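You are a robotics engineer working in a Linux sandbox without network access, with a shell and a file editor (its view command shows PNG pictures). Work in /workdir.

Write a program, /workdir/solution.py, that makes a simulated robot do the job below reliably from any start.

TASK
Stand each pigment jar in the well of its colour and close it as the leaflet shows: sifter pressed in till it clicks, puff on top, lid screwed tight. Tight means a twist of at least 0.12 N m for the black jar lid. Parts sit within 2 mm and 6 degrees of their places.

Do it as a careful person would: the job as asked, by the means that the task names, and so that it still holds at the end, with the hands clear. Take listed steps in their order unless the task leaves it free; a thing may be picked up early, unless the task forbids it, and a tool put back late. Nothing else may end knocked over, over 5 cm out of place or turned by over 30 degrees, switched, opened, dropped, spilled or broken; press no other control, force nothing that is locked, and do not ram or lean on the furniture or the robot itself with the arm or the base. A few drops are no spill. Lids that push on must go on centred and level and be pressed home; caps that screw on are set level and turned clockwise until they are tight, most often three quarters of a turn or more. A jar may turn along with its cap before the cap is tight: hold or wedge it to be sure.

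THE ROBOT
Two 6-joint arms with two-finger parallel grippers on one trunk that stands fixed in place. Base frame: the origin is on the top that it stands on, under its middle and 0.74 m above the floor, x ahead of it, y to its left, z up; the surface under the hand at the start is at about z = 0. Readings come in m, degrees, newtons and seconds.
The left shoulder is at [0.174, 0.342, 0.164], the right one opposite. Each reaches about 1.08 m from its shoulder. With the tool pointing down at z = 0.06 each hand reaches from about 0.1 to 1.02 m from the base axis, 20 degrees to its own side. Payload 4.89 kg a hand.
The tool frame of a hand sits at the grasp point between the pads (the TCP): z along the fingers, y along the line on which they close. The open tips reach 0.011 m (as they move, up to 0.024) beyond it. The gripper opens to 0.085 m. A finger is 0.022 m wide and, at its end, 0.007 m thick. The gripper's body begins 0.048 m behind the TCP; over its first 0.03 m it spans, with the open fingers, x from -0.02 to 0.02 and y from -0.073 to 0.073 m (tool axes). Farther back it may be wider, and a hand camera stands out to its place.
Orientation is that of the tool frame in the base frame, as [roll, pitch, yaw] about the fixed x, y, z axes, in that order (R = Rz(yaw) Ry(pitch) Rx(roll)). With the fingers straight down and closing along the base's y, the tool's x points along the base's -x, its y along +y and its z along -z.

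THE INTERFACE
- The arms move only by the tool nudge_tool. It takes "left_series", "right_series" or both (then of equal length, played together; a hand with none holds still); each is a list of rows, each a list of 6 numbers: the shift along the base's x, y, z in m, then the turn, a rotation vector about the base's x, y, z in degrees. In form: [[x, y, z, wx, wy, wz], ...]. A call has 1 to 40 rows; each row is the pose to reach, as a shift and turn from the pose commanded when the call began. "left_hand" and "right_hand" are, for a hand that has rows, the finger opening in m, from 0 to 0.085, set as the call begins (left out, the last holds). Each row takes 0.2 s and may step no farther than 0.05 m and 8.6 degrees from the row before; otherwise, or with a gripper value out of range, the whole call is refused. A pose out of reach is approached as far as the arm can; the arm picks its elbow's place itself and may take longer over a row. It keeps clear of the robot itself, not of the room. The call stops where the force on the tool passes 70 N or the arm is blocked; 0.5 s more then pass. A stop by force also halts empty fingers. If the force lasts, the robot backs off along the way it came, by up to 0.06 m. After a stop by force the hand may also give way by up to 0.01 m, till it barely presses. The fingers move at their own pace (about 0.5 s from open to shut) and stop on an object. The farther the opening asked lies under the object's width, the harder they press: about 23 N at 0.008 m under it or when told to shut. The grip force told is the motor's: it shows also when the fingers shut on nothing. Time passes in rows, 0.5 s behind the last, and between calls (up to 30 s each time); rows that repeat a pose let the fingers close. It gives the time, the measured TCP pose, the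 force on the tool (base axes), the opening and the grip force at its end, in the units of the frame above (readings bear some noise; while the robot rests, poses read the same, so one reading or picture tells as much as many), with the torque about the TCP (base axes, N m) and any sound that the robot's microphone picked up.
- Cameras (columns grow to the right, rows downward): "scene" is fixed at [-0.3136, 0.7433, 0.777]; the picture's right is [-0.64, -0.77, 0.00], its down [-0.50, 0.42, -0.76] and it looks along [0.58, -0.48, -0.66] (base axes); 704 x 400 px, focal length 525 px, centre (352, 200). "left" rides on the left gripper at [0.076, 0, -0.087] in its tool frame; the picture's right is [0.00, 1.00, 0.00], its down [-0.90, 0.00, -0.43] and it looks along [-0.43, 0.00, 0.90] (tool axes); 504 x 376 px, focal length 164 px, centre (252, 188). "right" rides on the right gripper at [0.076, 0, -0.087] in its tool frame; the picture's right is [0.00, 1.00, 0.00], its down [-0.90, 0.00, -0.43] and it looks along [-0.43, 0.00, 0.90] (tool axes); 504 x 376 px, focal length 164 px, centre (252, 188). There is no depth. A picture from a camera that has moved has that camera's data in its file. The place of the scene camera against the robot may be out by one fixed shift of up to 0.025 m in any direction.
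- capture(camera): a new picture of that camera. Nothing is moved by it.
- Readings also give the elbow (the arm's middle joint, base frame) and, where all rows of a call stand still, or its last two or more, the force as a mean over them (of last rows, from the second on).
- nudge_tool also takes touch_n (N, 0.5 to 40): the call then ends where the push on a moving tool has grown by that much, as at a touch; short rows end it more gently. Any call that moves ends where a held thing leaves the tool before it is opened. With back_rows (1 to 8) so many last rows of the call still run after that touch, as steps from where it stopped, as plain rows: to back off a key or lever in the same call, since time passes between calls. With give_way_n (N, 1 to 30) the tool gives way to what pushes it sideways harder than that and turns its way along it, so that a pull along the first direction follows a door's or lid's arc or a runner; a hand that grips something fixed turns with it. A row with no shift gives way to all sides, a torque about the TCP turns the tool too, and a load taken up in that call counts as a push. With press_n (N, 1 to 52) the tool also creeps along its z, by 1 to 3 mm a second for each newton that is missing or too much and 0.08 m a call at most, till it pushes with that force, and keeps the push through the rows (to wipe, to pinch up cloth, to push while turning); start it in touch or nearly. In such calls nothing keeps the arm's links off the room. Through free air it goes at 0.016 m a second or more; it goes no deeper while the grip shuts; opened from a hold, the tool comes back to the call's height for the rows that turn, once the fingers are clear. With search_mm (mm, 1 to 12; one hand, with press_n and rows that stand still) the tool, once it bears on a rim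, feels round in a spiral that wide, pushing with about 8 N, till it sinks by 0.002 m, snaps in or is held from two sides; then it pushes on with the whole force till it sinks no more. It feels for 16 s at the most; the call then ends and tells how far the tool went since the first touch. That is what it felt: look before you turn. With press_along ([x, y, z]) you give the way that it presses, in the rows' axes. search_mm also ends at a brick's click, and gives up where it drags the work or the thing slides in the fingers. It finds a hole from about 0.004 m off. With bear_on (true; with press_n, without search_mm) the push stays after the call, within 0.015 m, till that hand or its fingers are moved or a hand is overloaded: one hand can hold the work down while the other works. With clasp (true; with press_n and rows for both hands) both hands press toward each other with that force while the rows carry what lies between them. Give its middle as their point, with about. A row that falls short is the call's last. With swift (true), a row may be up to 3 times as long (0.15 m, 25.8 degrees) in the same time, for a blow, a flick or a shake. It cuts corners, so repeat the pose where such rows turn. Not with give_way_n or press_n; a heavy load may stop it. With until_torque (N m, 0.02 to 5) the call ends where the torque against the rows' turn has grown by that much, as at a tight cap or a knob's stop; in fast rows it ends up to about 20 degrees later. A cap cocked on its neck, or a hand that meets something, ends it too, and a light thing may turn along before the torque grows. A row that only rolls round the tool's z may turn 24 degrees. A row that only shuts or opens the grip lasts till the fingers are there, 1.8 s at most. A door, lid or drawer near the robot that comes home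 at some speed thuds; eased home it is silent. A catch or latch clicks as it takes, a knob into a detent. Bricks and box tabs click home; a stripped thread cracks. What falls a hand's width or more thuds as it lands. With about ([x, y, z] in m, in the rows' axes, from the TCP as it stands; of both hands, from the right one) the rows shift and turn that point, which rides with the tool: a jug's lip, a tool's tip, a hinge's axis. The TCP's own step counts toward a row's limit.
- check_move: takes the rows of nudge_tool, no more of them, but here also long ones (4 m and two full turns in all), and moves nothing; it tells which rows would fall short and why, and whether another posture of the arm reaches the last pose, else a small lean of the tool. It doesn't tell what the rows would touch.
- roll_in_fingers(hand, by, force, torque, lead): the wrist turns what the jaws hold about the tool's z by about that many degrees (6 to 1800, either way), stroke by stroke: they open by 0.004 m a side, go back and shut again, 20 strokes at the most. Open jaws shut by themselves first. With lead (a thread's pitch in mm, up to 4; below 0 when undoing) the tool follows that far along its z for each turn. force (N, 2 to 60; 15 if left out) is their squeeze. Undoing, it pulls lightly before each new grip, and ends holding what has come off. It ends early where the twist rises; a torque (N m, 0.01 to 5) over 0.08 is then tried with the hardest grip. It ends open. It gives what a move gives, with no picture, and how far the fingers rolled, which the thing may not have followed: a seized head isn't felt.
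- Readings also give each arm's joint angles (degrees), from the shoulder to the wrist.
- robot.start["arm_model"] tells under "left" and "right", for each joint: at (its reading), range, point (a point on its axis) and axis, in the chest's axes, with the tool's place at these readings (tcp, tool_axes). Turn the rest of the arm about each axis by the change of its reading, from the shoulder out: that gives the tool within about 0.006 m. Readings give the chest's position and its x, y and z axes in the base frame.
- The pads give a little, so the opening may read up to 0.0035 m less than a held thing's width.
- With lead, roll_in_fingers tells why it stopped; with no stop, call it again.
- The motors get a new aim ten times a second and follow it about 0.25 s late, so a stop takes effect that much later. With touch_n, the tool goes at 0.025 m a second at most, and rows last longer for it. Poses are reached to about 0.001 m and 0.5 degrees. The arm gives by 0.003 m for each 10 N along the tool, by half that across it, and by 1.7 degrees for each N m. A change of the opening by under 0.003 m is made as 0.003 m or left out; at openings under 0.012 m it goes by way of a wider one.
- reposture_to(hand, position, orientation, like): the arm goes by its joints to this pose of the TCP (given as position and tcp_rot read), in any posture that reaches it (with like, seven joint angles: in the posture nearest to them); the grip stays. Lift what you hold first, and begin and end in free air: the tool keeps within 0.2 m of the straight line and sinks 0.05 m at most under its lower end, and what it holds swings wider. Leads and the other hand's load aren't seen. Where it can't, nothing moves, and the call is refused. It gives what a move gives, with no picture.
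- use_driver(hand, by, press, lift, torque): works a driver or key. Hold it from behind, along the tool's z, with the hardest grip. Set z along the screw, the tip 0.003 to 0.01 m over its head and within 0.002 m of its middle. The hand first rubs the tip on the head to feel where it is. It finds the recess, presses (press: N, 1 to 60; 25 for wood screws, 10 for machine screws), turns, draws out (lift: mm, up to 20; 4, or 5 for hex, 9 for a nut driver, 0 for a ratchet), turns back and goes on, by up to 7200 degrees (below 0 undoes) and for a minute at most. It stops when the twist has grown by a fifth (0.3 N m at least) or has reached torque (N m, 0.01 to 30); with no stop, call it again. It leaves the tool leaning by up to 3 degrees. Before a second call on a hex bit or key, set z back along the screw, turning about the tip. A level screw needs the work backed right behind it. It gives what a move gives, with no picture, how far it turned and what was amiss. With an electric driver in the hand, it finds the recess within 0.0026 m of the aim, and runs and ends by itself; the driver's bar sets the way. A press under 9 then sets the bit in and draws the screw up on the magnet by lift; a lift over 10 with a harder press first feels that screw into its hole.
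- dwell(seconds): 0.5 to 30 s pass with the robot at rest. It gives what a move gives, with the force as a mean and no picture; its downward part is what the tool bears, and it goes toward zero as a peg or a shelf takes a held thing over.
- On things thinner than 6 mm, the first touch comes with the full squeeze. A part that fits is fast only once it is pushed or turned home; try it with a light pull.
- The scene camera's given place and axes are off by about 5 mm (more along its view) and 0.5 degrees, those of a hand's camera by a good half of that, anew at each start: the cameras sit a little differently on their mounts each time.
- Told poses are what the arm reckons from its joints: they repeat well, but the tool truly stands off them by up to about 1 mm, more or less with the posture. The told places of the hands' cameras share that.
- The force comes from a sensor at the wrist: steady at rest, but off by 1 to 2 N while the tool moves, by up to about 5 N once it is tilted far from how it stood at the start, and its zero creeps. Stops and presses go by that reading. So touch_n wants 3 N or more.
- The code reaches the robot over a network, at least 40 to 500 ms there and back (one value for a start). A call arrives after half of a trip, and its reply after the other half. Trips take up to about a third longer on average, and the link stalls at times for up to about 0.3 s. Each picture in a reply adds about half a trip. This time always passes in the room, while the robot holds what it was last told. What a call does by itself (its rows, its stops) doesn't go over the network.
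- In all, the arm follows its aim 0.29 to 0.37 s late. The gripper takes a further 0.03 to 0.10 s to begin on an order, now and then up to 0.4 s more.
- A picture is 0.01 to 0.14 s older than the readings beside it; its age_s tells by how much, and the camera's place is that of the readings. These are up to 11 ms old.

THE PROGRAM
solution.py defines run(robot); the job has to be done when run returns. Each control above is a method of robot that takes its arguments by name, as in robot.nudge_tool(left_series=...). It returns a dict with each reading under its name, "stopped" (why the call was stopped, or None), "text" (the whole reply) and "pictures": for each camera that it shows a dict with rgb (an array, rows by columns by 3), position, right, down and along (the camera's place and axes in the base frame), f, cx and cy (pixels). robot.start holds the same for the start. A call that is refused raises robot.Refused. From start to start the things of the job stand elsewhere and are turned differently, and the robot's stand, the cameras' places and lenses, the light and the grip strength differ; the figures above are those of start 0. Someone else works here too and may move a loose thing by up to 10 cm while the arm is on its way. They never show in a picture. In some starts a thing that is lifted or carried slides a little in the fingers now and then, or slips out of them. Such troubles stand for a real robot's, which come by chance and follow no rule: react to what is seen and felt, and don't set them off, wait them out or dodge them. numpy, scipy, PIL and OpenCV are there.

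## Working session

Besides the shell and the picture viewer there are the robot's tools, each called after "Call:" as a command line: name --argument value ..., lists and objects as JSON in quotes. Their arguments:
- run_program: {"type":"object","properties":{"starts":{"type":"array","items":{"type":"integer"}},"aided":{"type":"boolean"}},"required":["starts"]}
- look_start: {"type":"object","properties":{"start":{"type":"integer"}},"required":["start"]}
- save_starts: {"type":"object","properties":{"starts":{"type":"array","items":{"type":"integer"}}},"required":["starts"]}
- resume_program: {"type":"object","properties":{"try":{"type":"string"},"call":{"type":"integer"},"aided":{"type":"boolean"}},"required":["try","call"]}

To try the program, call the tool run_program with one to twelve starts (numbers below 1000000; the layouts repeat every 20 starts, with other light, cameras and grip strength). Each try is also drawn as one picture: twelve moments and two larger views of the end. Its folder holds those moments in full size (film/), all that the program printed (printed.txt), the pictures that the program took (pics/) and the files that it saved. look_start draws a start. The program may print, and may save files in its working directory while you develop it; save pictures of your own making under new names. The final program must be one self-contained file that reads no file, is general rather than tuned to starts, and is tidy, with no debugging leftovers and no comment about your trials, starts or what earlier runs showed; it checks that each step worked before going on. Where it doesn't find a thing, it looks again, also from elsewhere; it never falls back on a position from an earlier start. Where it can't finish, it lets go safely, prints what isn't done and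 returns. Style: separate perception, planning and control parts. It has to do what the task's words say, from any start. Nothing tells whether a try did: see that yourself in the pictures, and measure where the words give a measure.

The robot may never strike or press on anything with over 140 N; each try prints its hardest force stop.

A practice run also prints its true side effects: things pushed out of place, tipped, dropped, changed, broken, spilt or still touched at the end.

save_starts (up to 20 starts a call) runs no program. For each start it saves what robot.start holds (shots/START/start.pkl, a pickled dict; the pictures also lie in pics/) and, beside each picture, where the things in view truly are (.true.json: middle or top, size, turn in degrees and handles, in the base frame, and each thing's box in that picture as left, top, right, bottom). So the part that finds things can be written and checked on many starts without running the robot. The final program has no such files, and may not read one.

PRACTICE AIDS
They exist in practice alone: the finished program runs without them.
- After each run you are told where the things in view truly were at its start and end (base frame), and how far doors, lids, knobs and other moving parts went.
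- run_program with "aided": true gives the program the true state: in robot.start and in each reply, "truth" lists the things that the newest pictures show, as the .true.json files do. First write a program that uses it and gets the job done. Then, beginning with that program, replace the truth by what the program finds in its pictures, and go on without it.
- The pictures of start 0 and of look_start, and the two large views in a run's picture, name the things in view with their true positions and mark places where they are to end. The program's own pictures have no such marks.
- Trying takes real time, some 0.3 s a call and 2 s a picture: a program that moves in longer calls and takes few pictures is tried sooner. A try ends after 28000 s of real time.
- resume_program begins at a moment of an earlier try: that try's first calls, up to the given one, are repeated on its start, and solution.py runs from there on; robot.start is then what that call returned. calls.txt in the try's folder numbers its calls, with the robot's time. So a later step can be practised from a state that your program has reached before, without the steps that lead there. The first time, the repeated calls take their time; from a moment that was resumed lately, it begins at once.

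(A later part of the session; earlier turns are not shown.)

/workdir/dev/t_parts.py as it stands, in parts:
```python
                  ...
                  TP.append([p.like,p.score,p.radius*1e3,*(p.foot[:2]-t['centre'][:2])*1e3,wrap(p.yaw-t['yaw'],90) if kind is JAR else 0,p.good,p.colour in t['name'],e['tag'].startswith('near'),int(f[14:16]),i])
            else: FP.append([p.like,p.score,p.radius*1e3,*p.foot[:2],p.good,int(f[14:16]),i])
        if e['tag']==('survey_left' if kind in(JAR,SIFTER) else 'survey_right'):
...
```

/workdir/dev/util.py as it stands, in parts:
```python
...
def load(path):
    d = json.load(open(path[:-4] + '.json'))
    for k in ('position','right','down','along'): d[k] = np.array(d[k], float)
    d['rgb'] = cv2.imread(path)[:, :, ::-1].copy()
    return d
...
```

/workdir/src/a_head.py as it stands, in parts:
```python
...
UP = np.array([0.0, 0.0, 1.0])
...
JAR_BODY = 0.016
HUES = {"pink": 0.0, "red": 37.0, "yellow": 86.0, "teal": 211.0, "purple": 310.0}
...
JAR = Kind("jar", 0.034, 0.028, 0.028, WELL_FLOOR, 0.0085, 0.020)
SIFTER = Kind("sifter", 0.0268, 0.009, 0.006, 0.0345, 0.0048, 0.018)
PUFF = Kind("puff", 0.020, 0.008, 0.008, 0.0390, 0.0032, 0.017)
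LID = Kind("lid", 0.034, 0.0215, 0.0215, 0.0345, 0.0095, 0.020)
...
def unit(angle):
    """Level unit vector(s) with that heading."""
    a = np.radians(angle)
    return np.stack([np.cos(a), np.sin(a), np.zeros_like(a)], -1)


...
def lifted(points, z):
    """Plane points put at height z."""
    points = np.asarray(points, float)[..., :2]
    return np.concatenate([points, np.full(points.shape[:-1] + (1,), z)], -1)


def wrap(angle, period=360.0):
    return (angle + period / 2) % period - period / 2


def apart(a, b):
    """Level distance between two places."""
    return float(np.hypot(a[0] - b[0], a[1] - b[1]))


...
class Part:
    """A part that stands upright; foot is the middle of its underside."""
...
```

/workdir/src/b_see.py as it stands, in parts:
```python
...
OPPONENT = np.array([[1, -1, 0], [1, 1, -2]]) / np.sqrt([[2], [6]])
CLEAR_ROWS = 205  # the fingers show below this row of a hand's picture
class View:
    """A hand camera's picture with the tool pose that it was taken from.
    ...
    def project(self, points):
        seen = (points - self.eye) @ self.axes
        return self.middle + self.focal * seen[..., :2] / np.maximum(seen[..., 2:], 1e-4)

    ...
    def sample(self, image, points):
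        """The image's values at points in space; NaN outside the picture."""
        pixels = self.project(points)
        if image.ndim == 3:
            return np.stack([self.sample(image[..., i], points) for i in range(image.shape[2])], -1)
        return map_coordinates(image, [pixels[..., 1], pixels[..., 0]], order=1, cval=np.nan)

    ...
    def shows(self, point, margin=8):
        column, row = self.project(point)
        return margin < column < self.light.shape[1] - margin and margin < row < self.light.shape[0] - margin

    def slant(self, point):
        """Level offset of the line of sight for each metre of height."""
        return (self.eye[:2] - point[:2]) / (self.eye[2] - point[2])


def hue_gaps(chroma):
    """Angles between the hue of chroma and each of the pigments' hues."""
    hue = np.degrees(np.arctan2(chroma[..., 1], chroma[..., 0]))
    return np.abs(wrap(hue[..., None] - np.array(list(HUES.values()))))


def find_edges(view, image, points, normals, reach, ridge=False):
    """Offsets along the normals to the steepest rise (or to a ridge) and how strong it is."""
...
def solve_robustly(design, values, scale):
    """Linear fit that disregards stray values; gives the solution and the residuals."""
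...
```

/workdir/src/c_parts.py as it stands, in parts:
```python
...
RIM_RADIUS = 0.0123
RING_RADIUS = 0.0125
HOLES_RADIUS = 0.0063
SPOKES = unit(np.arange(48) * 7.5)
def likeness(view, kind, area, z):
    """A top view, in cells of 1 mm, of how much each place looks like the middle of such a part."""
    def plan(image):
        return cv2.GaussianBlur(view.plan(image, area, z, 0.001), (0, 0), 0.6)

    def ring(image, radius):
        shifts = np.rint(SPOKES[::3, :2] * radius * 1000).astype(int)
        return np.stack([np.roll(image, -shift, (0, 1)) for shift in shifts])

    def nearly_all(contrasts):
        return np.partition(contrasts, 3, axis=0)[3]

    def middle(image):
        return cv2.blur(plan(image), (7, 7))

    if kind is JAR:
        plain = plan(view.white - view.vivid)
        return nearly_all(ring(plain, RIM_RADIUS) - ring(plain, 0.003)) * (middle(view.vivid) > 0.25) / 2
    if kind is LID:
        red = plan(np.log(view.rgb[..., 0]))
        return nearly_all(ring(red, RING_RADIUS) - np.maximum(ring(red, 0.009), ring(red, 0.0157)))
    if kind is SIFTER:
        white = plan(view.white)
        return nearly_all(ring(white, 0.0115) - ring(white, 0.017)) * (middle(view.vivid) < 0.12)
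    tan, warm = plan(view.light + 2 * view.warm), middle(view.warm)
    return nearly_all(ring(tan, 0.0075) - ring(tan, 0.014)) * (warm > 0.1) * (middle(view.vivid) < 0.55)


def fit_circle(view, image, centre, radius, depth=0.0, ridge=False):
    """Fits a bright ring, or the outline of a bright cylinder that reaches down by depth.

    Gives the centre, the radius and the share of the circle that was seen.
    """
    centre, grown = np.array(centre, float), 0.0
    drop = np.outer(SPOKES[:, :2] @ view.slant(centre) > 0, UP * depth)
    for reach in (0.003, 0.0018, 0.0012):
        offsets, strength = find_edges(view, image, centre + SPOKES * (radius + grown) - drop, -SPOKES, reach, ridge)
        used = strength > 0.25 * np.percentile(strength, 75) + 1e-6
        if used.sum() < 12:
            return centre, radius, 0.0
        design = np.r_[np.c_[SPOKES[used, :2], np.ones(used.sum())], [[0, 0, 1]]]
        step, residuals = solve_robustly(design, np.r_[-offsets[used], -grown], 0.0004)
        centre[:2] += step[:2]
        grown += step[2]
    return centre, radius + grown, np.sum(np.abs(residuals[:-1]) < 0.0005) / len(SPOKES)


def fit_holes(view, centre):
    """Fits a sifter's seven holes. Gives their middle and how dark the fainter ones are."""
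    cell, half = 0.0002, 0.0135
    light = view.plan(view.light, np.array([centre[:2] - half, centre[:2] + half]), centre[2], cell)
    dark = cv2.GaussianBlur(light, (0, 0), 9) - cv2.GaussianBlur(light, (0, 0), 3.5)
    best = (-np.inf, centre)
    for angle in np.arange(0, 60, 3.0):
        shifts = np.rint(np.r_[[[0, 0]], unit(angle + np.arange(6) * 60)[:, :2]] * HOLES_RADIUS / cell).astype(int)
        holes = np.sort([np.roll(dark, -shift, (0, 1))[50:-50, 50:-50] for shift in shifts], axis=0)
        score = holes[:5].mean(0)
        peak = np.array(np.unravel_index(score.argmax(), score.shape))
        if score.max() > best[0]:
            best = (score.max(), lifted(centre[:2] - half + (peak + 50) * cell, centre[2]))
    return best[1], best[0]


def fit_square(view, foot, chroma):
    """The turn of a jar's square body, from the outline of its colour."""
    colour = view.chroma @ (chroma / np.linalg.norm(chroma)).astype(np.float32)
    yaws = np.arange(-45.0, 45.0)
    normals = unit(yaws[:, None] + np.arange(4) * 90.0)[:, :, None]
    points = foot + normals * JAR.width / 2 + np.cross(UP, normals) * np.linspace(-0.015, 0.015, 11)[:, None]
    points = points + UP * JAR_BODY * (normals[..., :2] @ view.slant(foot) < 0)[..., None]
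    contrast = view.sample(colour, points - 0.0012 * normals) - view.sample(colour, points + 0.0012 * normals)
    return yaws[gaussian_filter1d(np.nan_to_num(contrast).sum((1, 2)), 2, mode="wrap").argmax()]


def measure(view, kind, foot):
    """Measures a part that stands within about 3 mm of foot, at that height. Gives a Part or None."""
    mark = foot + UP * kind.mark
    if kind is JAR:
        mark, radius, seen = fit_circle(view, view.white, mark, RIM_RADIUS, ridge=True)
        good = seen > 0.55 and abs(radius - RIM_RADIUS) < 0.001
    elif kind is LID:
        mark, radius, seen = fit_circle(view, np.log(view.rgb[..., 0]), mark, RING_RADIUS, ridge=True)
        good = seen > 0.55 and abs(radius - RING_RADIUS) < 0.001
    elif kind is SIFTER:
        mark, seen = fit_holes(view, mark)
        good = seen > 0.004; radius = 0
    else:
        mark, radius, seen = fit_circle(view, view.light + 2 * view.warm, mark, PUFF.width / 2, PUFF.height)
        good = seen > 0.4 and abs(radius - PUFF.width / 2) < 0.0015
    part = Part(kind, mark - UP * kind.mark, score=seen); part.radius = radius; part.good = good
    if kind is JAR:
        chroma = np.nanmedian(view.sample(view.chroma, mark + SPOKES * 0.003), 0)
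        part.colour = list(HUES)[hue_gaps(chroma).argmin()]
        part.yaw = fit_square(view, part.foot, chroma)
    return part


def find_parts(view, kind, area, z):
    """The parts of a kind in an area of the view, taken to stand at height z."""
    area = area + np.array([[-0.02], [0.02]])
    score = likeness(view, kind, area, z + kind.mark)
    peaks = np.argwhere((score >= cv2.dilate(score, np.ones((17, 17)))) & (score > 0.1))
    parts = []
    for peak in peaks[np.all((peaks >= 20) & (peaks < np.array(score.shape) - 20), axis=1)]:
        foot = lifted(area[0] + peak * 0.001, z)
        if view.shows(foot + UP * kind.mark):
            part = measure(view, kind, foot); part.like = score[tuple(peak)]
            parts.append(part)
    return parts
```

View /tmp/m2.png

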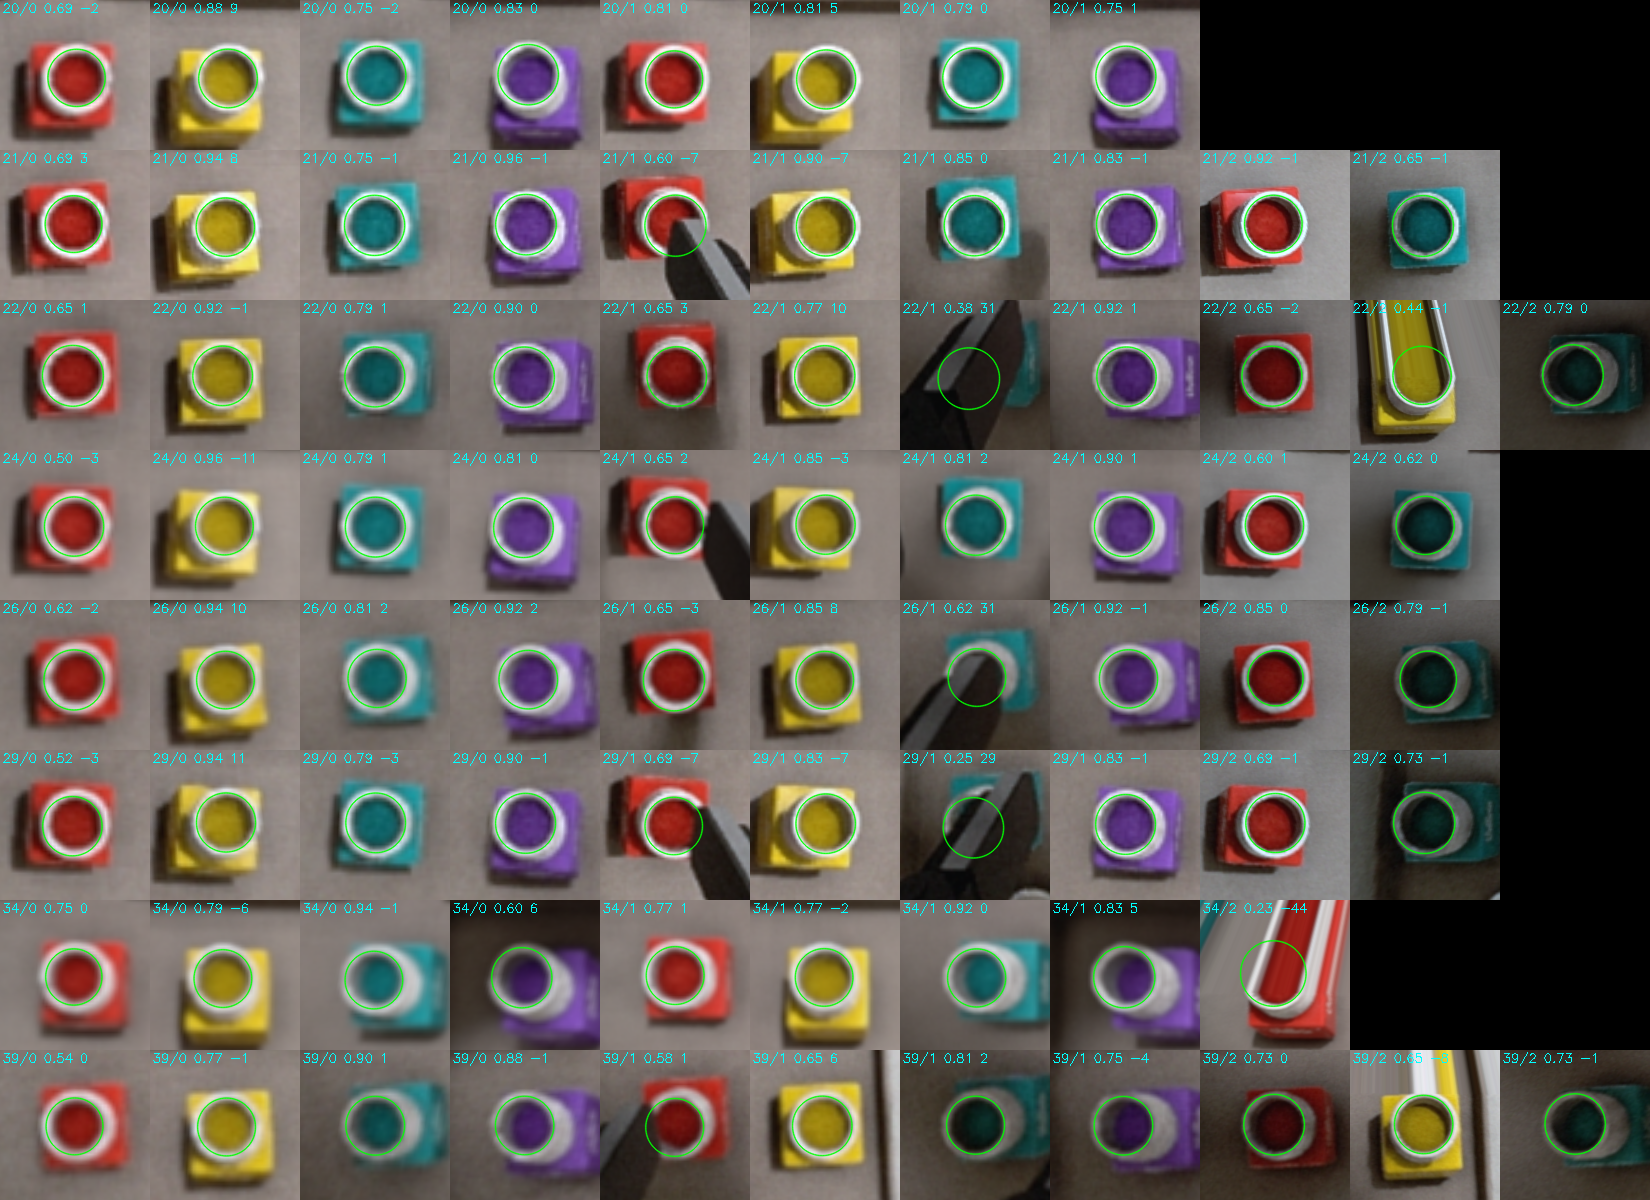

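View /tmp/m.png

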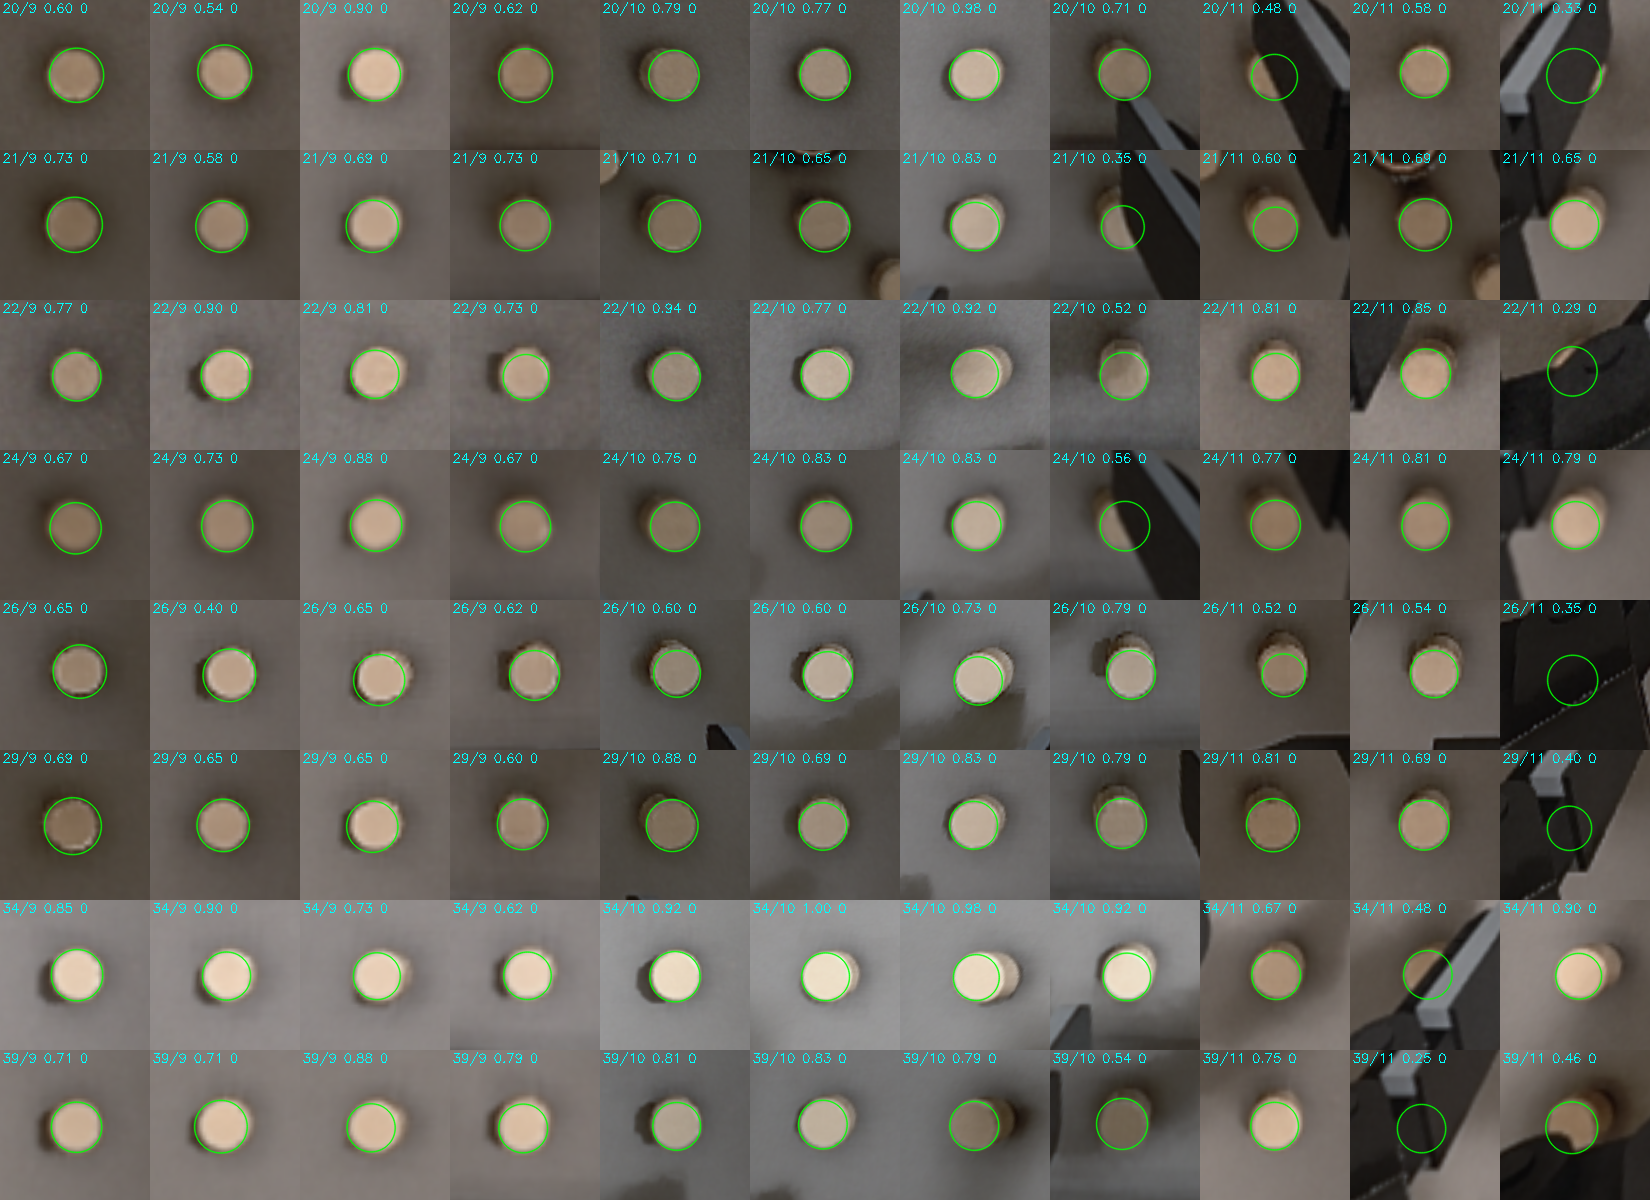

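```bash
cd /workdir && cat > dev/t_var.py <<'EOF'
import pickle,glob,time,sys,warnings
warnings.filterwarnings('ignore')
exec(open('src/a_head.py').read()+open('src/b_see.py').read()+open('src/c_parts.py').read())
np.set_printoptions(suppress=True,linewidth=200,precision=2)
MO=pickle.load(open('dev/mounts.pkl','rb'))
NM={JAR:'pigment jar',SIFTER:'sifter',PUFF:'puff',LID:'lid'}
def cases(kind):
  for f in sorted(glob.glob('runs/012_start*/log.pkl')):
    L=pickle.load(open(f,'rb'))
    for i,e in enumerate(L):
        if not e['tag'].endswith('left' if kind in(JAR,SIFTER) else 'right'): continue
        v=View(e['pic'],e['pos'],MO[f,e['side']])
        for t in [t for t in e['truth'] if NM[kind] in t['name']]:
            foot=lifted(t['centre'],t['foot_top_z'][0]); c,r=v.project(foot)
            if v.shows(foot,25) and (r<195 or (abs(c-252)<40 and r<270)): yield f[14:16],i,v,t,foot
def ev(name,C,fn):
    R=[]
    for s,i,v,t,foot in C:
        c,r,seen=fn(v,foot+[0.001,-0.001,0]); d=(c[:2]-foot[:2])*1e3; sl=v.slant(foot)
        R.append([*d,r*1e3,seen,int(s),*sl,hash(tuple(foot))%100000])
    R=np.array(R); D=R[:,:2].copy(); S=R[:,5:7].copy()
    for s in set(R[:,7]): m=R[:,7]==s; D[m]-=D[m].mean(0); S[m]-=S[m].mean(0)
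    k=(D*S).sum()/(S*S).sum(); E=np.linalg.norm(D-k*S,axis=1); E=E[np.abs(S).sum(1)>0]
    print('%-22s n %d slantbias %.2f  scatter50/95/100'%(name,len(R),k),np.percentile(E,[50,95,100]),'r',np.percentile(R[:,2],[0,50,100]),'seen',np.percentile(R[:,3],[0,10,50]))
if __name__=='__main__':
  C=list(cases(JAR))
  ev('jar ridge logwhite',C,lambda v,f:fit_circle(v,v.white,f+UP*.028,.0123,ridge=True))
  ev('jar ridge linwhite',C,lambda v,f:fit_circle(v,np.exp(v.white)/100,f+UP*.028,.0123,ridge=True))
  ev('jar ridge lin2white',C,lambda v,f:fit_circle(v,np.exp(2*v.white)/1e4,f+UP*.028,.0123,ridge=True))
  ev('jar inner',C,lambda v,f:fit_circle(v,-np.exp(v.white)/100,f+UP*.028,.011))
  ev('jar outline',C,lambda v,f:fit_circle(v,np.exp(v.white)/100,f+UP*.028,.0134,.012))
  def sq(view,foot,chroma,lin,low):
    colour=(view.rgb@OPPONENT.T if lin else view.chroma) @ (chroma/np.linalg.norm(chroma))
    yaws = np.arange(-45.0, 45.0)
    normals = unit(yaws[:, None] + np.arange(4) * 90.0)[:, :, None]
    points = foot + normals * JAR.width / 2 + np.cross(UP, normals) * np.linspace(-0.016, 0.016, 17)[:, None]
    points = points + UP * JAR_BODY * ((normals[..., :2] @ view.slant(foot) < 0)|(not low))[..., None]
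    contrast = view.sample(colour, points - 0.0012 * normals) - view.sample(colour, points + 0.0012 * normals)
    return yaws[gaussian_filter1d(np.nan_to_num(contrast).sum((1, 2)), 2, mode="wrap").argmax()]
  for lin in(0,1):
   for low in(0,1):
    E=[]
    for s,i,v,t,foot in C:
        c=fit_circle(v,np.exp(v.white)/100,foot+UP*.028,.0123,ridge=True)[0]
        ch=np.nanmedian(v.sample(v.chroma,c+SPOKES*.003),0)
        E.append(abs(wrap(sq(v,c-UP*.028,ch,lin,low)-t['yaw'],90)))
    print('yaw lin',lin,'low',low,np.percentile(E,[50,90,97,100]))
  C=list(cases(PUFF))
  ev('puff light top',C,lambda v,f:fit_circle(v,v.light,f+UP*.008,.01))
  ev('puff linlight top',C,lambda v,f:fit_circle(v,np.exp(v.light)/100,f+UP*.008,.01))
  ev('puff linred top',C,lambda v,f:fit_circle(v,v.rgb[...,0]/100,f+UP*.008,.01))
  ev('puff light sil',C,lambda v,f:fit_circle(v,v.light,f+UP*.008,.01,.008))
  C=list(cases(LID))
  ev('lid logred',C,lambda v,f:fit_circle(v,np.log(v.rgb[...,0]),f+UP*.0215,.012,ridge=True))
  ev('lid light',C,lambda v,f:fit_circle(v,v.light,f+UP*.0215,.012,ridge=True))
  C=list(cases(SIFTER))
  ev('sifter holes',C,lambda v,f:(lambda c,s:(c,0,s))(*fit_holes(v,f+UP*.006)))
  ev('sifter top',C,lambda v,f:fit_circle(v,np.exp(v.white)/100,f+UP*.009,.0134,.004))
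EOF
python dev/t_var.py
```

```text
jar ridge logwhite     n 87 slantbias -0.57  scatter50/95/100 [0.35 0.82 1.15] r [11.06 11.95 12.34] seen [0.5  0.64 0.81]
jar ridge linwhite     n 87 slantbias 0.09  scatter50/95/100 [0.27 0.58 0.77] r [11.97 12.2  12.49] seen [0.46 0.81 0.98]
jar ridge lin2white    n 87 slantbias 0.25  scatter50/95/100 [0.27 0.59 0.79] r [12.06 12.25 12.47] seen [0.5  0.87 0.98]
jar inner              n 87 slantbias 1.09  scatter50/95/100 [0.25 0.53 0.62] r [ 9.93 10.68 11.1 ] seen [0.52 0.94 1.  ]
jar outline            n 87 slantbias -0.83  scatter50/95/100 [0.29 0.67 0.98] r [11.97 13.15 14.49] seen [0.44 0.62 0.79]
yaw lin 0 low 0 [ 1.    9.   10.42 31.  ]
yaw lin 0 low 1 [ 2.    9.   11.84 29.  ]
yaw lin 1 low 0 [0. 1. 1. 2.]
yaw lin 1 low 1 [1. 2. 2. 2.]
puff light top         n 73 slantbias 0.58  scatter50/95/100 [0.27 0.66 0.78] r [ 9.74 10.03 10.42] seen [0.69 0.75 0.9 ]
puff linlight top      n 73 slantbias 0.56  scatter50/95/100 [0.25 0.68 0.75] r [ 9.49  9.89 10.14] seen [0.65 0.77 0.9 ]
puff linred top        n 73 slantbias 0.55  scatter50/95/100 [0.24 0.69 0.76] r [ 9.52  9.89 10.15] seen [0.67 0.75 0.92]
puff light sil         n 73 slantbias 0.30  scatter50/95/100 [0.33 0.84 1.34] r [ 8.06  9.32 10.13] seen [0.44 0.54 0.75]
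lid logred             n 41 slantbias 0.20  scatter50/95/100 [0.19 0.81 0.9 ] r [11.8  11.95 12.01] seen [0.88 0.96 1.  ]
lid light              n 41 slantbias 0.18  scatter50/95/100 [0.19 0.81 0.9 ] r [11.79 11.96 12.02] seen [0.92 0.96 1.  ]
sifter holes           n 50 slantbias -0.30  scatter50/95/100 [0.22 0.45 0.69] r [0. 0. 0.] seen [0.03 0.06 0.18]
sifter top             n 50 slantbias -0.68  scatter50/95/100 [0.24 0.58 0.73] r [11.86 13.33 13.77] seen [0.58 0.69 0.85]
```

```bash
cd /workdir && python - <<'EOF'
s=open('src/c_parts.py').read()
s=s.replace("RING_RADIUS = 0.0125","RING_RADIUS = 0.012")
a=s.index("    if kind is JAR:\n        plain"); b=s.index("def fit_circle")
s=s[:a]+'''    light, vivid = plan(view.light), middle(view.vivid)
    if kind is JAR:
        plain = plan(view.white - view.vivid)
        return nearly_all(ring(plain, RIM_RADIUS) - ring(plain, 0.003)) * (vivid > 0.25) / 4
    if kind is SIFTER:
        white = plan(view.white)
        return nearly_all(ring(white, 0.0115) - ring(white, 0.017)) * (vivid < 0.12)
    if kind is PUFF:
        tan = light + plan(view.warm)
        return nearly_all(ring(tan, 0.0075) - ring(tan, 0.014)) * (middle(view.warm) > 0.08) * (vivid < 0.55)
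    copper = ring(cv2.dilate(light + plan(view.warm), np.ones((3, 3))), RING_RADIUS)
    inside = ring(cv2.dilate(light + plan(view.warm), np.ones((3, 3))), 0.006)
    dark = nearly_all(ring(light, 0.015) * -1) + np.median(view.light[:CLEAR_ROWS]) > 0.3
    return nearly_all(copper - inside) * dark * (vivid < 0.3)


'''+s[b:]
a=s.index("def fit_circle"); b=s.index("def fit_holes")
s=s[:a]+'''def fit_circle(view, image, centre, radius, ridge=False):
    """Fits a bright ring or disc. Gives its centre, its radius and the share of it that was seen."""
    centre, grown = np.array(centre, float), 0.0
    for reach in (0.003, 0.0018, 0.0012):
        offsets, strength = find_edges(view, image, centre + SPOKES * (radius + grown), -SPOKES, reach, ridge)
        used = strength > 0.2 * np.percentile(strength, 75) + 1e-6
        if used.sum() < 12:
            return centre, radius, 0.0
        design = np.r_[np.c_[SPOKES[used, :2], np.ones(used.sum())], [[0, 0, 1]]]
        step, residuals = solve_robustly(design, np.r_[-offsets[used], -grown], 0.0004)
        centre[:2] += step[:2]
        grown += step[2]
    return centre, radius + grown, np.sum(np.abs(residuals[:-1]) < 0.0005) / len(SPOKES)


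'''+s[b:]
a=s.index("def fit_square"); b=s.index("def find_parts")
s=s[:a]+'''def fit_square(view, foot, chroma):
    """The turn of a jar's square body, from the outline of its colour."""
    colour = view.rgb @ (chroma @ OPPONENT).astype(np.float32)
    yaws = np.arange(-45.0, 45.0)
    normals = unit(yaws[:, None] + np.arange(4) * 90.0)[:, :, None]
    along = np.cross(UP, normals) * np.linspace(-0.016, 0.016, 17)[:, None]
    points = foot + UP * JAR_BODY + normals * JAR.width / 2 + along
    contrast = view.sample(colour, points - 0.0012 * normals) - view.sample(colour, points + 0.0012 * normals)
    return yaws[gaussian_filter1d(np.nan_to_num(contrast).sum((1, 2)), 2, mode="wrap").argmax()]


def measure(view, kind, foot):
    """Measures a part that stands within about 3 mm of foot, at that height. Gives a Part or None."""
    mark = foot + UP * kind.mark
    if kind is JAR:
        mark, radius, seen = fit_circle(view, np.exp(view.white), mark, RIM_RADIUS, ridge=True)
        good = seen > 0.65 and abs(radius - RIM_RADIUS) < 0.0008
    elif kind is LID:
        mark, radius, seen = fit_circle(view, view.light, mark, RING_RADIUS, ridge=True)
        good = seen > 0.65 and abs(radius - RING_RADIUS) < 0.0008
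    elif kind is SIFTER:
        mark, seen = fit_holes(view, mark)
        good = seen > 0.022; radius = 0
    else:
        mark, radius, seen = fit_circle(view, np.exp(view.light), mark, PUFF.width / 2)
        good = seen > 0.55 and abs(radius - PUFF.width / 2) < 0.001
    part = Part(kind, mark - UP * kind.mark, score=seen); part.radius = radius; part.good = good
    if kind is JAR:
        chroma = np.nanmedian(view.sample(view.chroma, mark + SPOKES * 0.003), 0)
        part.colour = list(HUES)[hue_gaps(chroma).argmin()]
        part.yaw = fit_square(view, part.foot, chroma)
    return part


'''+s[b:]
s=s.replace("(score > 0.1))","(score > 0.17))")
open('src/c_parts.py','w').write(s)
s=open('dev/t_parts.py').read()
s=s.replace("            else: FP.append","            elif not any(apart(p.foot,t['centre'])<0.008 for e2 in L for t in e2['truth'] if NM[kind] in t['name']): FP.append")
open('dev/t_parts.py','w').write(s)
EOF
python dev/t_parts.py
```

```text
jar 92 time 0.58 miss []
 near 0
[[ 0.23  0.79 12.04 -1.37 -0.8  -1.    1.    1.  ]
 [ 0.25  0.81 12.07 -1.04 -0.77 -1.    1.    1.  ]
 [ 0.81  0.96 12.18  0.24  0.33  0.    1.    1.  ]
 [ 1.02  1.   12.27  1.37  1.38  1.    1.    1.  ]
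 [ 1.04  1.   12.29  1.61  1.61  1.    1.    1.  ]]
 near 1
[[ 0.18  0.48 11.98 -1.12 -0.94 -2.    0.    0.  ]
 [ 0.25  0.66 12.05 -0.76 -0.57 -1.    0.55  1.  ]
 [ 0.75  0.98 12.22  0.04  0.17  0.    1.    1.  ]
 [ 1.02  1.   12.44  1.4   0.85  1.45  1.    1.  ]
 [ 1.04  1.   12.65  1.68  3.05 40.    1.    1.  ]]
 notgood [[ 0.55  0.48 12.42  0.29 -0.94  2.    0.    1.    1.   22.    2.  ]
 [ 0.18  0.48 12.65 -0.24  3.05 40.    0.    0.    1.   26.    1.  ]
 [ 0.77  0.62 12.09  0.03  0.05  0.    0.    1.    1.   39.    1.  ]]
 FP 2587 3
[[ 0.8   0.81 12.45  0.3   0.46  1.   26.   12.  ]
 [ 0.76  0.67 12.21  0.3   0.46  1.   26.   17.  ]
 [ 0.66  0.71 12.42  0.23  0.49  1.   26.   17.  ]]
sifter 64 time 0.33 miss []
 near 0
[[ 0.42  0.03  0.   -0.9  -0.7   0.    1.    1.  ]
 [ 0.44  0.04  0.   -0.64 -0.47  0.    1.    1.  ]
 [ 0.55  0.09  0.    0.2   0.3   0.    1.    1.  ]
 [ 0.61  0.19  0.    1.3   0.87  0.    1.    1.  ]
 [ 0.63  0.21  0.    1.7   0.9   0.    1.    1.  ]]
 near 1
[[ 0.22  0.03  0.   -0.7  -1.5   0.    1.    1.  ]
 [ 0.33  0.1   0.   -0.5  -0.7   0.    1.    1.  ]
 [ 0.5   0.21  0.    0.3   0.3   0.    1.    1.  ]
 [ 0.86  0.36  0.    1.5   0.93  0.    1.    1.  ]
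 [ 0.88  0.42  0.    3.5   3.9   0.    1.    1.  ]]
 notgood []
 FP 254 96
[[ 0.78  0.1   0.    0.39  0.39  1.   34.    1.  ]
 [ 0.7   0.12  0.    0.39  0.39  1.   34.    2.  ]
 [ 0.69  0.12  0.    0.39  0.32  1.   34.    2.  ]
 [ 0.62  0.1   0.    0.45  0.33  1.   39.    2.  ]
 [ 0.61  0.05  0.    0.44  0.39  1.   26.    0.  ]
 [ 0.57  0.03  0.    0.44  0.41  1.   39.    0.  ]
 [ 0.56  0.19  0.    0.44  0.44  1.   21.    0.  ]
 [ 0.54  0.13  0.    0.47  0.38  1.   22.    0.  ]
 [ 0.54  0.1   0.    0.44  0.41  1.   39.    2.  ]
 [ 0.53  0.05  0.    0.44  0.47  1.   26.    0.  ]]
puff 100 time 0.39 miss []
 near 0
[[ 0.44  0.56  9.5  -1.99 -1.68  0.    1.    1.  ]
 [ 0.59  0.69  9.52 -1.27 -1.49  0.    1.    1.  ]
 [ 0.68  0.85  9.87 -0.42  0.06  0.    1.    1.  ]
 [ 0.73  0.94 10.13  0.42  2.81  0.    1.    1.  ]
 [ 0.77  0.96 10.42  0.62  4.16  0.    1.    1.  ]]
 near 1
[[ 0.2   0.44  9.28 -4.09 -2.56  0.    0.    1.  ]
 [ 0.45  0.58  9.78 -1.9  -1.74  0.    1.    1.  ]
 [ 0.66  0.94  9.93 -0.82  0.    0.    1.    1.  ]
 [ 0.76  1.   10.1   0.21  2.46  0.    1.    1.  ]
 [ 0.84  1.   10.22  1.17  3.71  0.    1.    1.  ]]
 notgood [[ 0.64  0.54  9.97 -1.6  -0.42  0.    0.    1.    1.   20.   11.  ]
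 [ 0.2   0.44  9.88 -0.84  0.03  0.    0.    1.    1.   21.   10.  ]]
 FP 433 5
[[ 0.6   0.77  9.83  0.46 -0.11  1.   26.   12.  ]
 [ 0.57  0.58  9.84  0.47 -0.18  1.   26.   12.  ]
 [ 0.55  0.6  10.64  0.36 -0.05  1.   21.   13.  ]
 [ 0.31  0.67 10.36  0.39  0.3   1.   39.    2.  ]
 [ 0.17  0.58  9.41  0.29  0.15  1.   22.   11.  ]]
lid 41 time 0.92 miss []
 near 0
[[ 0.84  0.92 11.79 -1.86 -1.21  0.    1.    1.  ]
 [ 0.88  0.94 11.83 -1.21 -1.15  0.    1.    1.  ]
 [ 1.08  1.   11.95 -0.13 -0.26  0.    1.    1.  ]
 [ 1.37  1.   12.02  0.41  0.57  0.    1.    1.  ]
 [ 1.38  1.   12.02  0.46  0.58  0.    1.    1.  ]]
 near 1
[[ 0.89  1.   11.87 -1.44 -1.09  0.    1.    1.  ]
 [ 0.93  1.   11.92 -0.98 -0.56  0.    1.    1.  ]
 [ 1.19  1.   11.97 -0.09 -0.02  0.    1.    1.  ]
 [ 1.38  1.   12.    0.27  0.36  0.    1.    1.  ]
 [ 1.4   1.   12.01  0.31  0.82  0.    1.    1.  ]]
 notgood []
 FP 2092 87
[[ 1.43  1.   12.01  0.32 -0.07  1.   21.   10.  ]
 [ 1.37  1.   11.97  0.32 -0.08  1.   29.   10.  ]
 [ 1.35  1.   12.03  0.33 -0.15  1.   21.   10.  ]
 [ 1.35  1.   12.03  0.33 -0.15  1.   21.   10.  ]
 [ 1.29  1.   11.96  0.33 -0.06  1.   24.   10.  ]
 [ 1.25  1.   11.95  0.33 -0.14  1.   24.   10.  ]
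 [ 1.22  1.   12.    0.31 -0.13  1.   22.   10.  ]
 [ 1.22  1.   12.    0.32 -0.15  1.   29.   10.  ]
 [ 1.22  1.   11.99  0.32 -0.15  1.   29.   10.  ]
 [ 1.2   1.   11.95  0.32 -0.07  1.   21.   11.  ]]
```

```bash
cd /workdir && python - <<'EOF'
import pickle,json,glob,numpy as np
s=pickle.load(open('shots/0/start.pkl','rb'))
print(s.keys()); print(s['arm_model']['left'])
import collections
Z=collections.defaultdict(set)
for i in range(20):
    T={}
    for f in glob.glob(f'shots/{i}/pics/*.true.json'):
        d=json.load(open(f)); d=d if isinstance(d,list) else d.get('things',d)
        for t in d:
            if 'foot_top_z' in t: Z[t['name']].add(tuple(t['foot_top_z']))
            T[t['name']]=t
    s=pickle.load(open(f'shots/{i}/start.pkl','rb'))
    b=T.get('jar block'); l=[t for n,t in T.items() if 'leaflet' in n]
    print(i,s['left_position'],s['right_position'],b and (b['centre'][:2],b['yaw']),[(t['centre'],t.get('yaw')) for t in l])
print(dict(Z))
EOF
cat runs/007_start5/solution.py | sed -n '55,200p'
```

```text
dict_keys(['stopped', 'text', 't', 'left_position', 'left_tcp_rot', 'left_ft_force', 'left_torque', 'left_width', 'left_grip_force', 'left_joint angles', 'left_elbow', 'right_position', 'right_tcp_rot', 'right_ft_force', 'right_torque', 'right_width', 'right_grip_force', 'right_joint angles', 'right_elbow', 'chest position', 'chest axes', 'pictures', 'arm_model'])
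{'at': [-55.85, -13.55, 0.0, 100.04, 86.49, 90.0, -55.83], 'range': [[-170.0, 170.0], [-95.0, 112.0], [0.0, 0.0], [2.0, 164.0], [-66.0, 273.0], [-170.0, 170.0], [-175.0, 175.0]], 'point': [[0.06, 0.42, 0.0], [0.1742, 0.3425, 0.0], [0.1742, 0.3425, 0.0], [0.0099, 0.3336, 0.4132], [0.2295, 0.6574, 0.4372], [0.3346, 0.5861, 0.4372], [0.3908, 0.6689, 0.3372]], 'axis': [[0.0, 0.0, -1.0], [-0.8275, 0.5614, 0.0], [0.0, 0.0, 0.0], [-0.8275, 0.5614, 0.0], [0.8275, -0.5614, 0.0], [0.5614, 0.8275, 0.0], [-0.0001, 0.0, 1.0]], 'slides': [False, False, False, False, False, False, False], 'tcp': [0.3908, 0.6689, 0.1952], 'tool_axes': [[-1.0, -0.0003, -0.0001], [-0.0003, 1.0, 0.0], [0.0001, 0.0, -1.0]]}
0 [0.3908, 0.6691, 0.3592] [0.5263, -0.3274, 0.2579] ([0.346, 0.17], -15.0) []
1 [0.3893, 0.6717, 0.3339] [0.6235, -0.3017, 0.2957] ([0.243, 0.193], -176.0) []
2 [0.4903, 0.5258, 0.2539] [0.5267, -0.3864, 0.3487] ([0.333, 0.134], -153.0) []
3 [0.538, 0.1589, 0.3231] [0.479, -0.2919, 0.314] ([0.261, 0.148], -9.0) []
4 [0.5421, 0.1461, 0.3426] [0.5898, -0.3324, 0.3005] ([0.395, 0.172], 147.0) []
5 [0.5236, 0.2019, 0.3237] [0.61, -0.3127, 0.2927] ([0.263, 0.167], -1.0) []
6 [0.5468, 0.1282, 0.3289] [0.4383, -0.3497, 0.3011] ([0.316, 0.152], 89.0) []
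7 [0.5753, 0.6675, 0.3432] [0.5283, -0.3255, 0.3501] ([0.265, 0.177], 106.0) []
8 [0.3908, 0.6542, 0.3713] [0.5719, -0.2428, 0.312] ([0.392, 0.159], 168.0) []
9 [0.3907, 0.6602, 0.3983] [0.503, -0.2498, 0.3024] ([0.307, 0.196], -23.0) []
10 [0.3911, 0.6528, 0.3619] [0.5292, -0.3293, 0.2793] ([0.221, 0.161], 7.0) []
11 [0.3844, 0.6674, 0.3439] [0.5606, -0.26, 0.3299] ([0.327, 0.182], 119.0) []
12 [0.52, 0.2106, 0.3222] [0.4972, -0.2614, 0.2718] ([0.367, 0.171], 38.0) []
13 [0.5368, 0.1623, 0.317] [0.5861, -0.2363, 0.2828] ([0.384, 0.186], 142.0) []
14 [0.4592, 0.4418, 0.2455] [0.406, -0.3865, 0.2561] ([0.208, 0.072], 104.0) []
15 [0.5446, 0.1349, 0.309] [0.6577, -0.2844, 0.3017] ([0.312, 0.18], -10.0) []
16 [0.5311, 0.1808, 0.2579] [0.6173, -0.3602, 0.351] ([0.285, 0.191], 62.0) []
17 [0.5367, 0.1636, 0.2957] [0.5384, -0.2791, 0.2963] ([0.288, 0.168], -39.0) []
18 [0.523, 0.2031, 0.2704] [0.5946, -0.3059, 0.2583] ([0.258, 0.189], 162.0) []
19 [0.444, 0.4894, 0.3327] [0.4512, -0.457, 0.3369] ([0.288, 0.1], -159.0) []
{'jar block': {(0.0, 0.019)}, 'red pigment jar': {(0.004, 0.032)}, 'sponge puff': {(0.008, 0.016)}, 'yellow pigment jar': {(0.004, 0.032)}, 'teal pigment jar': {(0.004, 0.032)}, 'purple pigment jar': {(0.004, 0.032)}, 'pink pigment jar': {(0.004, 0.032)}, 'white sifter': {(0.004, 0.013)}, 'black jar lid': {(0.004, 0.025)}}
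        print('   truth', [(t['name'][:12], t['centre'], t['yaw'], t['tilt'], t['foot_top_z']) for t in o['truth'] if np.hypot(t['centre'][0]-W[0], t['centre'][1]-W[1]) < 0.02 or 'block' in t['name']])
    U = np.array([0, 0, 1.])
    a = np.radians(-1); B = np.array([0.263, 0.167]); M = np.array([[np.cos(a), -np.sin(a)], [np.sin(a), np.cos(a)]])
    W = B + M @ [-0.0625, 0.031]
    L.go([0.40, 0.33, 0.25], down(0))
    p, Q = tcp_for((0.314, 0.523), 0.013, -1, 20, 0.0229)
    L.go(p + 0.05 * U, Q, hand=0.05); cap(); L.go(p); grip(L, 0.02); cap(); L.go(p + 0.05 * U); cap()
    p, Q = tcp_for(W, 0.0192, -91, 20, 0.0229)
    L.go(p + 0.045 * U, Q); cap(); L.go(p + 0.014 * U); cap()
    say(L, 'jar touch', L.go(p - 0.003 * U, step=0.002, touch_n=4)); cap(); grip(L, 0.045); L.go(p + 0.05 * U); o = cap(); W = np.array([t['centre'][:2] for t in o['truth'] if 'red' in t['name']][0]); print(W)
    p, Q = tcp_for((0.383, 0.56), 0.009, 0, 15, 0.0234)
    L.go(p + 0.06 * U, Q, hand=0.04); robot.dwell(seconds=2); o = cap(); c = min([t['centre'] for t in o['truth'] if 'sifter' in t['name']], key=lambda c: np.hypot(c[0]-0.383, c[1]-0.56)); print(c); p, Q = tcp_for(c, 0.009, 0, 15, 0.0234); L.go(p + 0.03 * U); L.go(p); grip(L, 0.018); cap(); L.go(p + 0.07 * U); cap()
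    p, Q = tcp_for(W, 0.038, -60, 15, 0.0234)
    print('sifter tcp with finger edge at rim height', p)
    L.go(p + 0.045 * U, Q); cap(); L.go(p + 0.010 * U); cap()
    say(L, 'sifter touch', L.go(p - 0.004 * U, step=0.001, touch_n=3)); cap(); grip(L, 0.038); cap(); L.go(p + 0.05 * U); truth('left')
    L.go([0.38, 0.5, 0.25], down(0)); L.go([0.35, 0.75, 0.3], down(45)); L.go([0.17, 0.9, 0.3], down(80))
    R.go([0.40, -0.2, 0.2], down(0)); R.go([*W, 0.12], hand=0.0); cap('right'); R.go([*W, 0.074])
    say(R, 'press touch', R.go([*W, 0.055], step=0.001, touch_n=3))
    for i in range(9):
        say(R, 'press', R.go(R.p - 0.001 * U))
    R.go([*W, 0.12], hand=0.035); truth('right')
    p, Q = tcp_for((0.384, -0.114), 0.0095, 0, 0, 0.0238)
    R.go(p + 0.07 * U, Q); R.go(p); grip(R, 0.017); R.go(p + 0.07 * U); cap('right')
    R.go([*W, 0.11]); cap('right'); R.go([*W, 0.075]); cap('right')
    say(R, 'puff touch', R.go([*W, 0.055], step=0.001, touch_n=3)); cap('right'); grip(R, 0.03); R.go([*W, 0.11], hand=0.05); truth('right')
    p, Q = tcp_for((0.254, -0.109), 0.0135, 0, 0, 0.0229)
    R.go(p + 0.08 * U, Q); R.go(p); grip(R, 0.02); R.go(p + 0.08 * U); cap('right')
    R.go([*W, 0.12]); cap('right'); R.go([*W, 0.085]); cap('right')
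    say(R, 'lid touch', R.go([*W, 0.05], step=0.001, touch_n=4)); truth('right')
```

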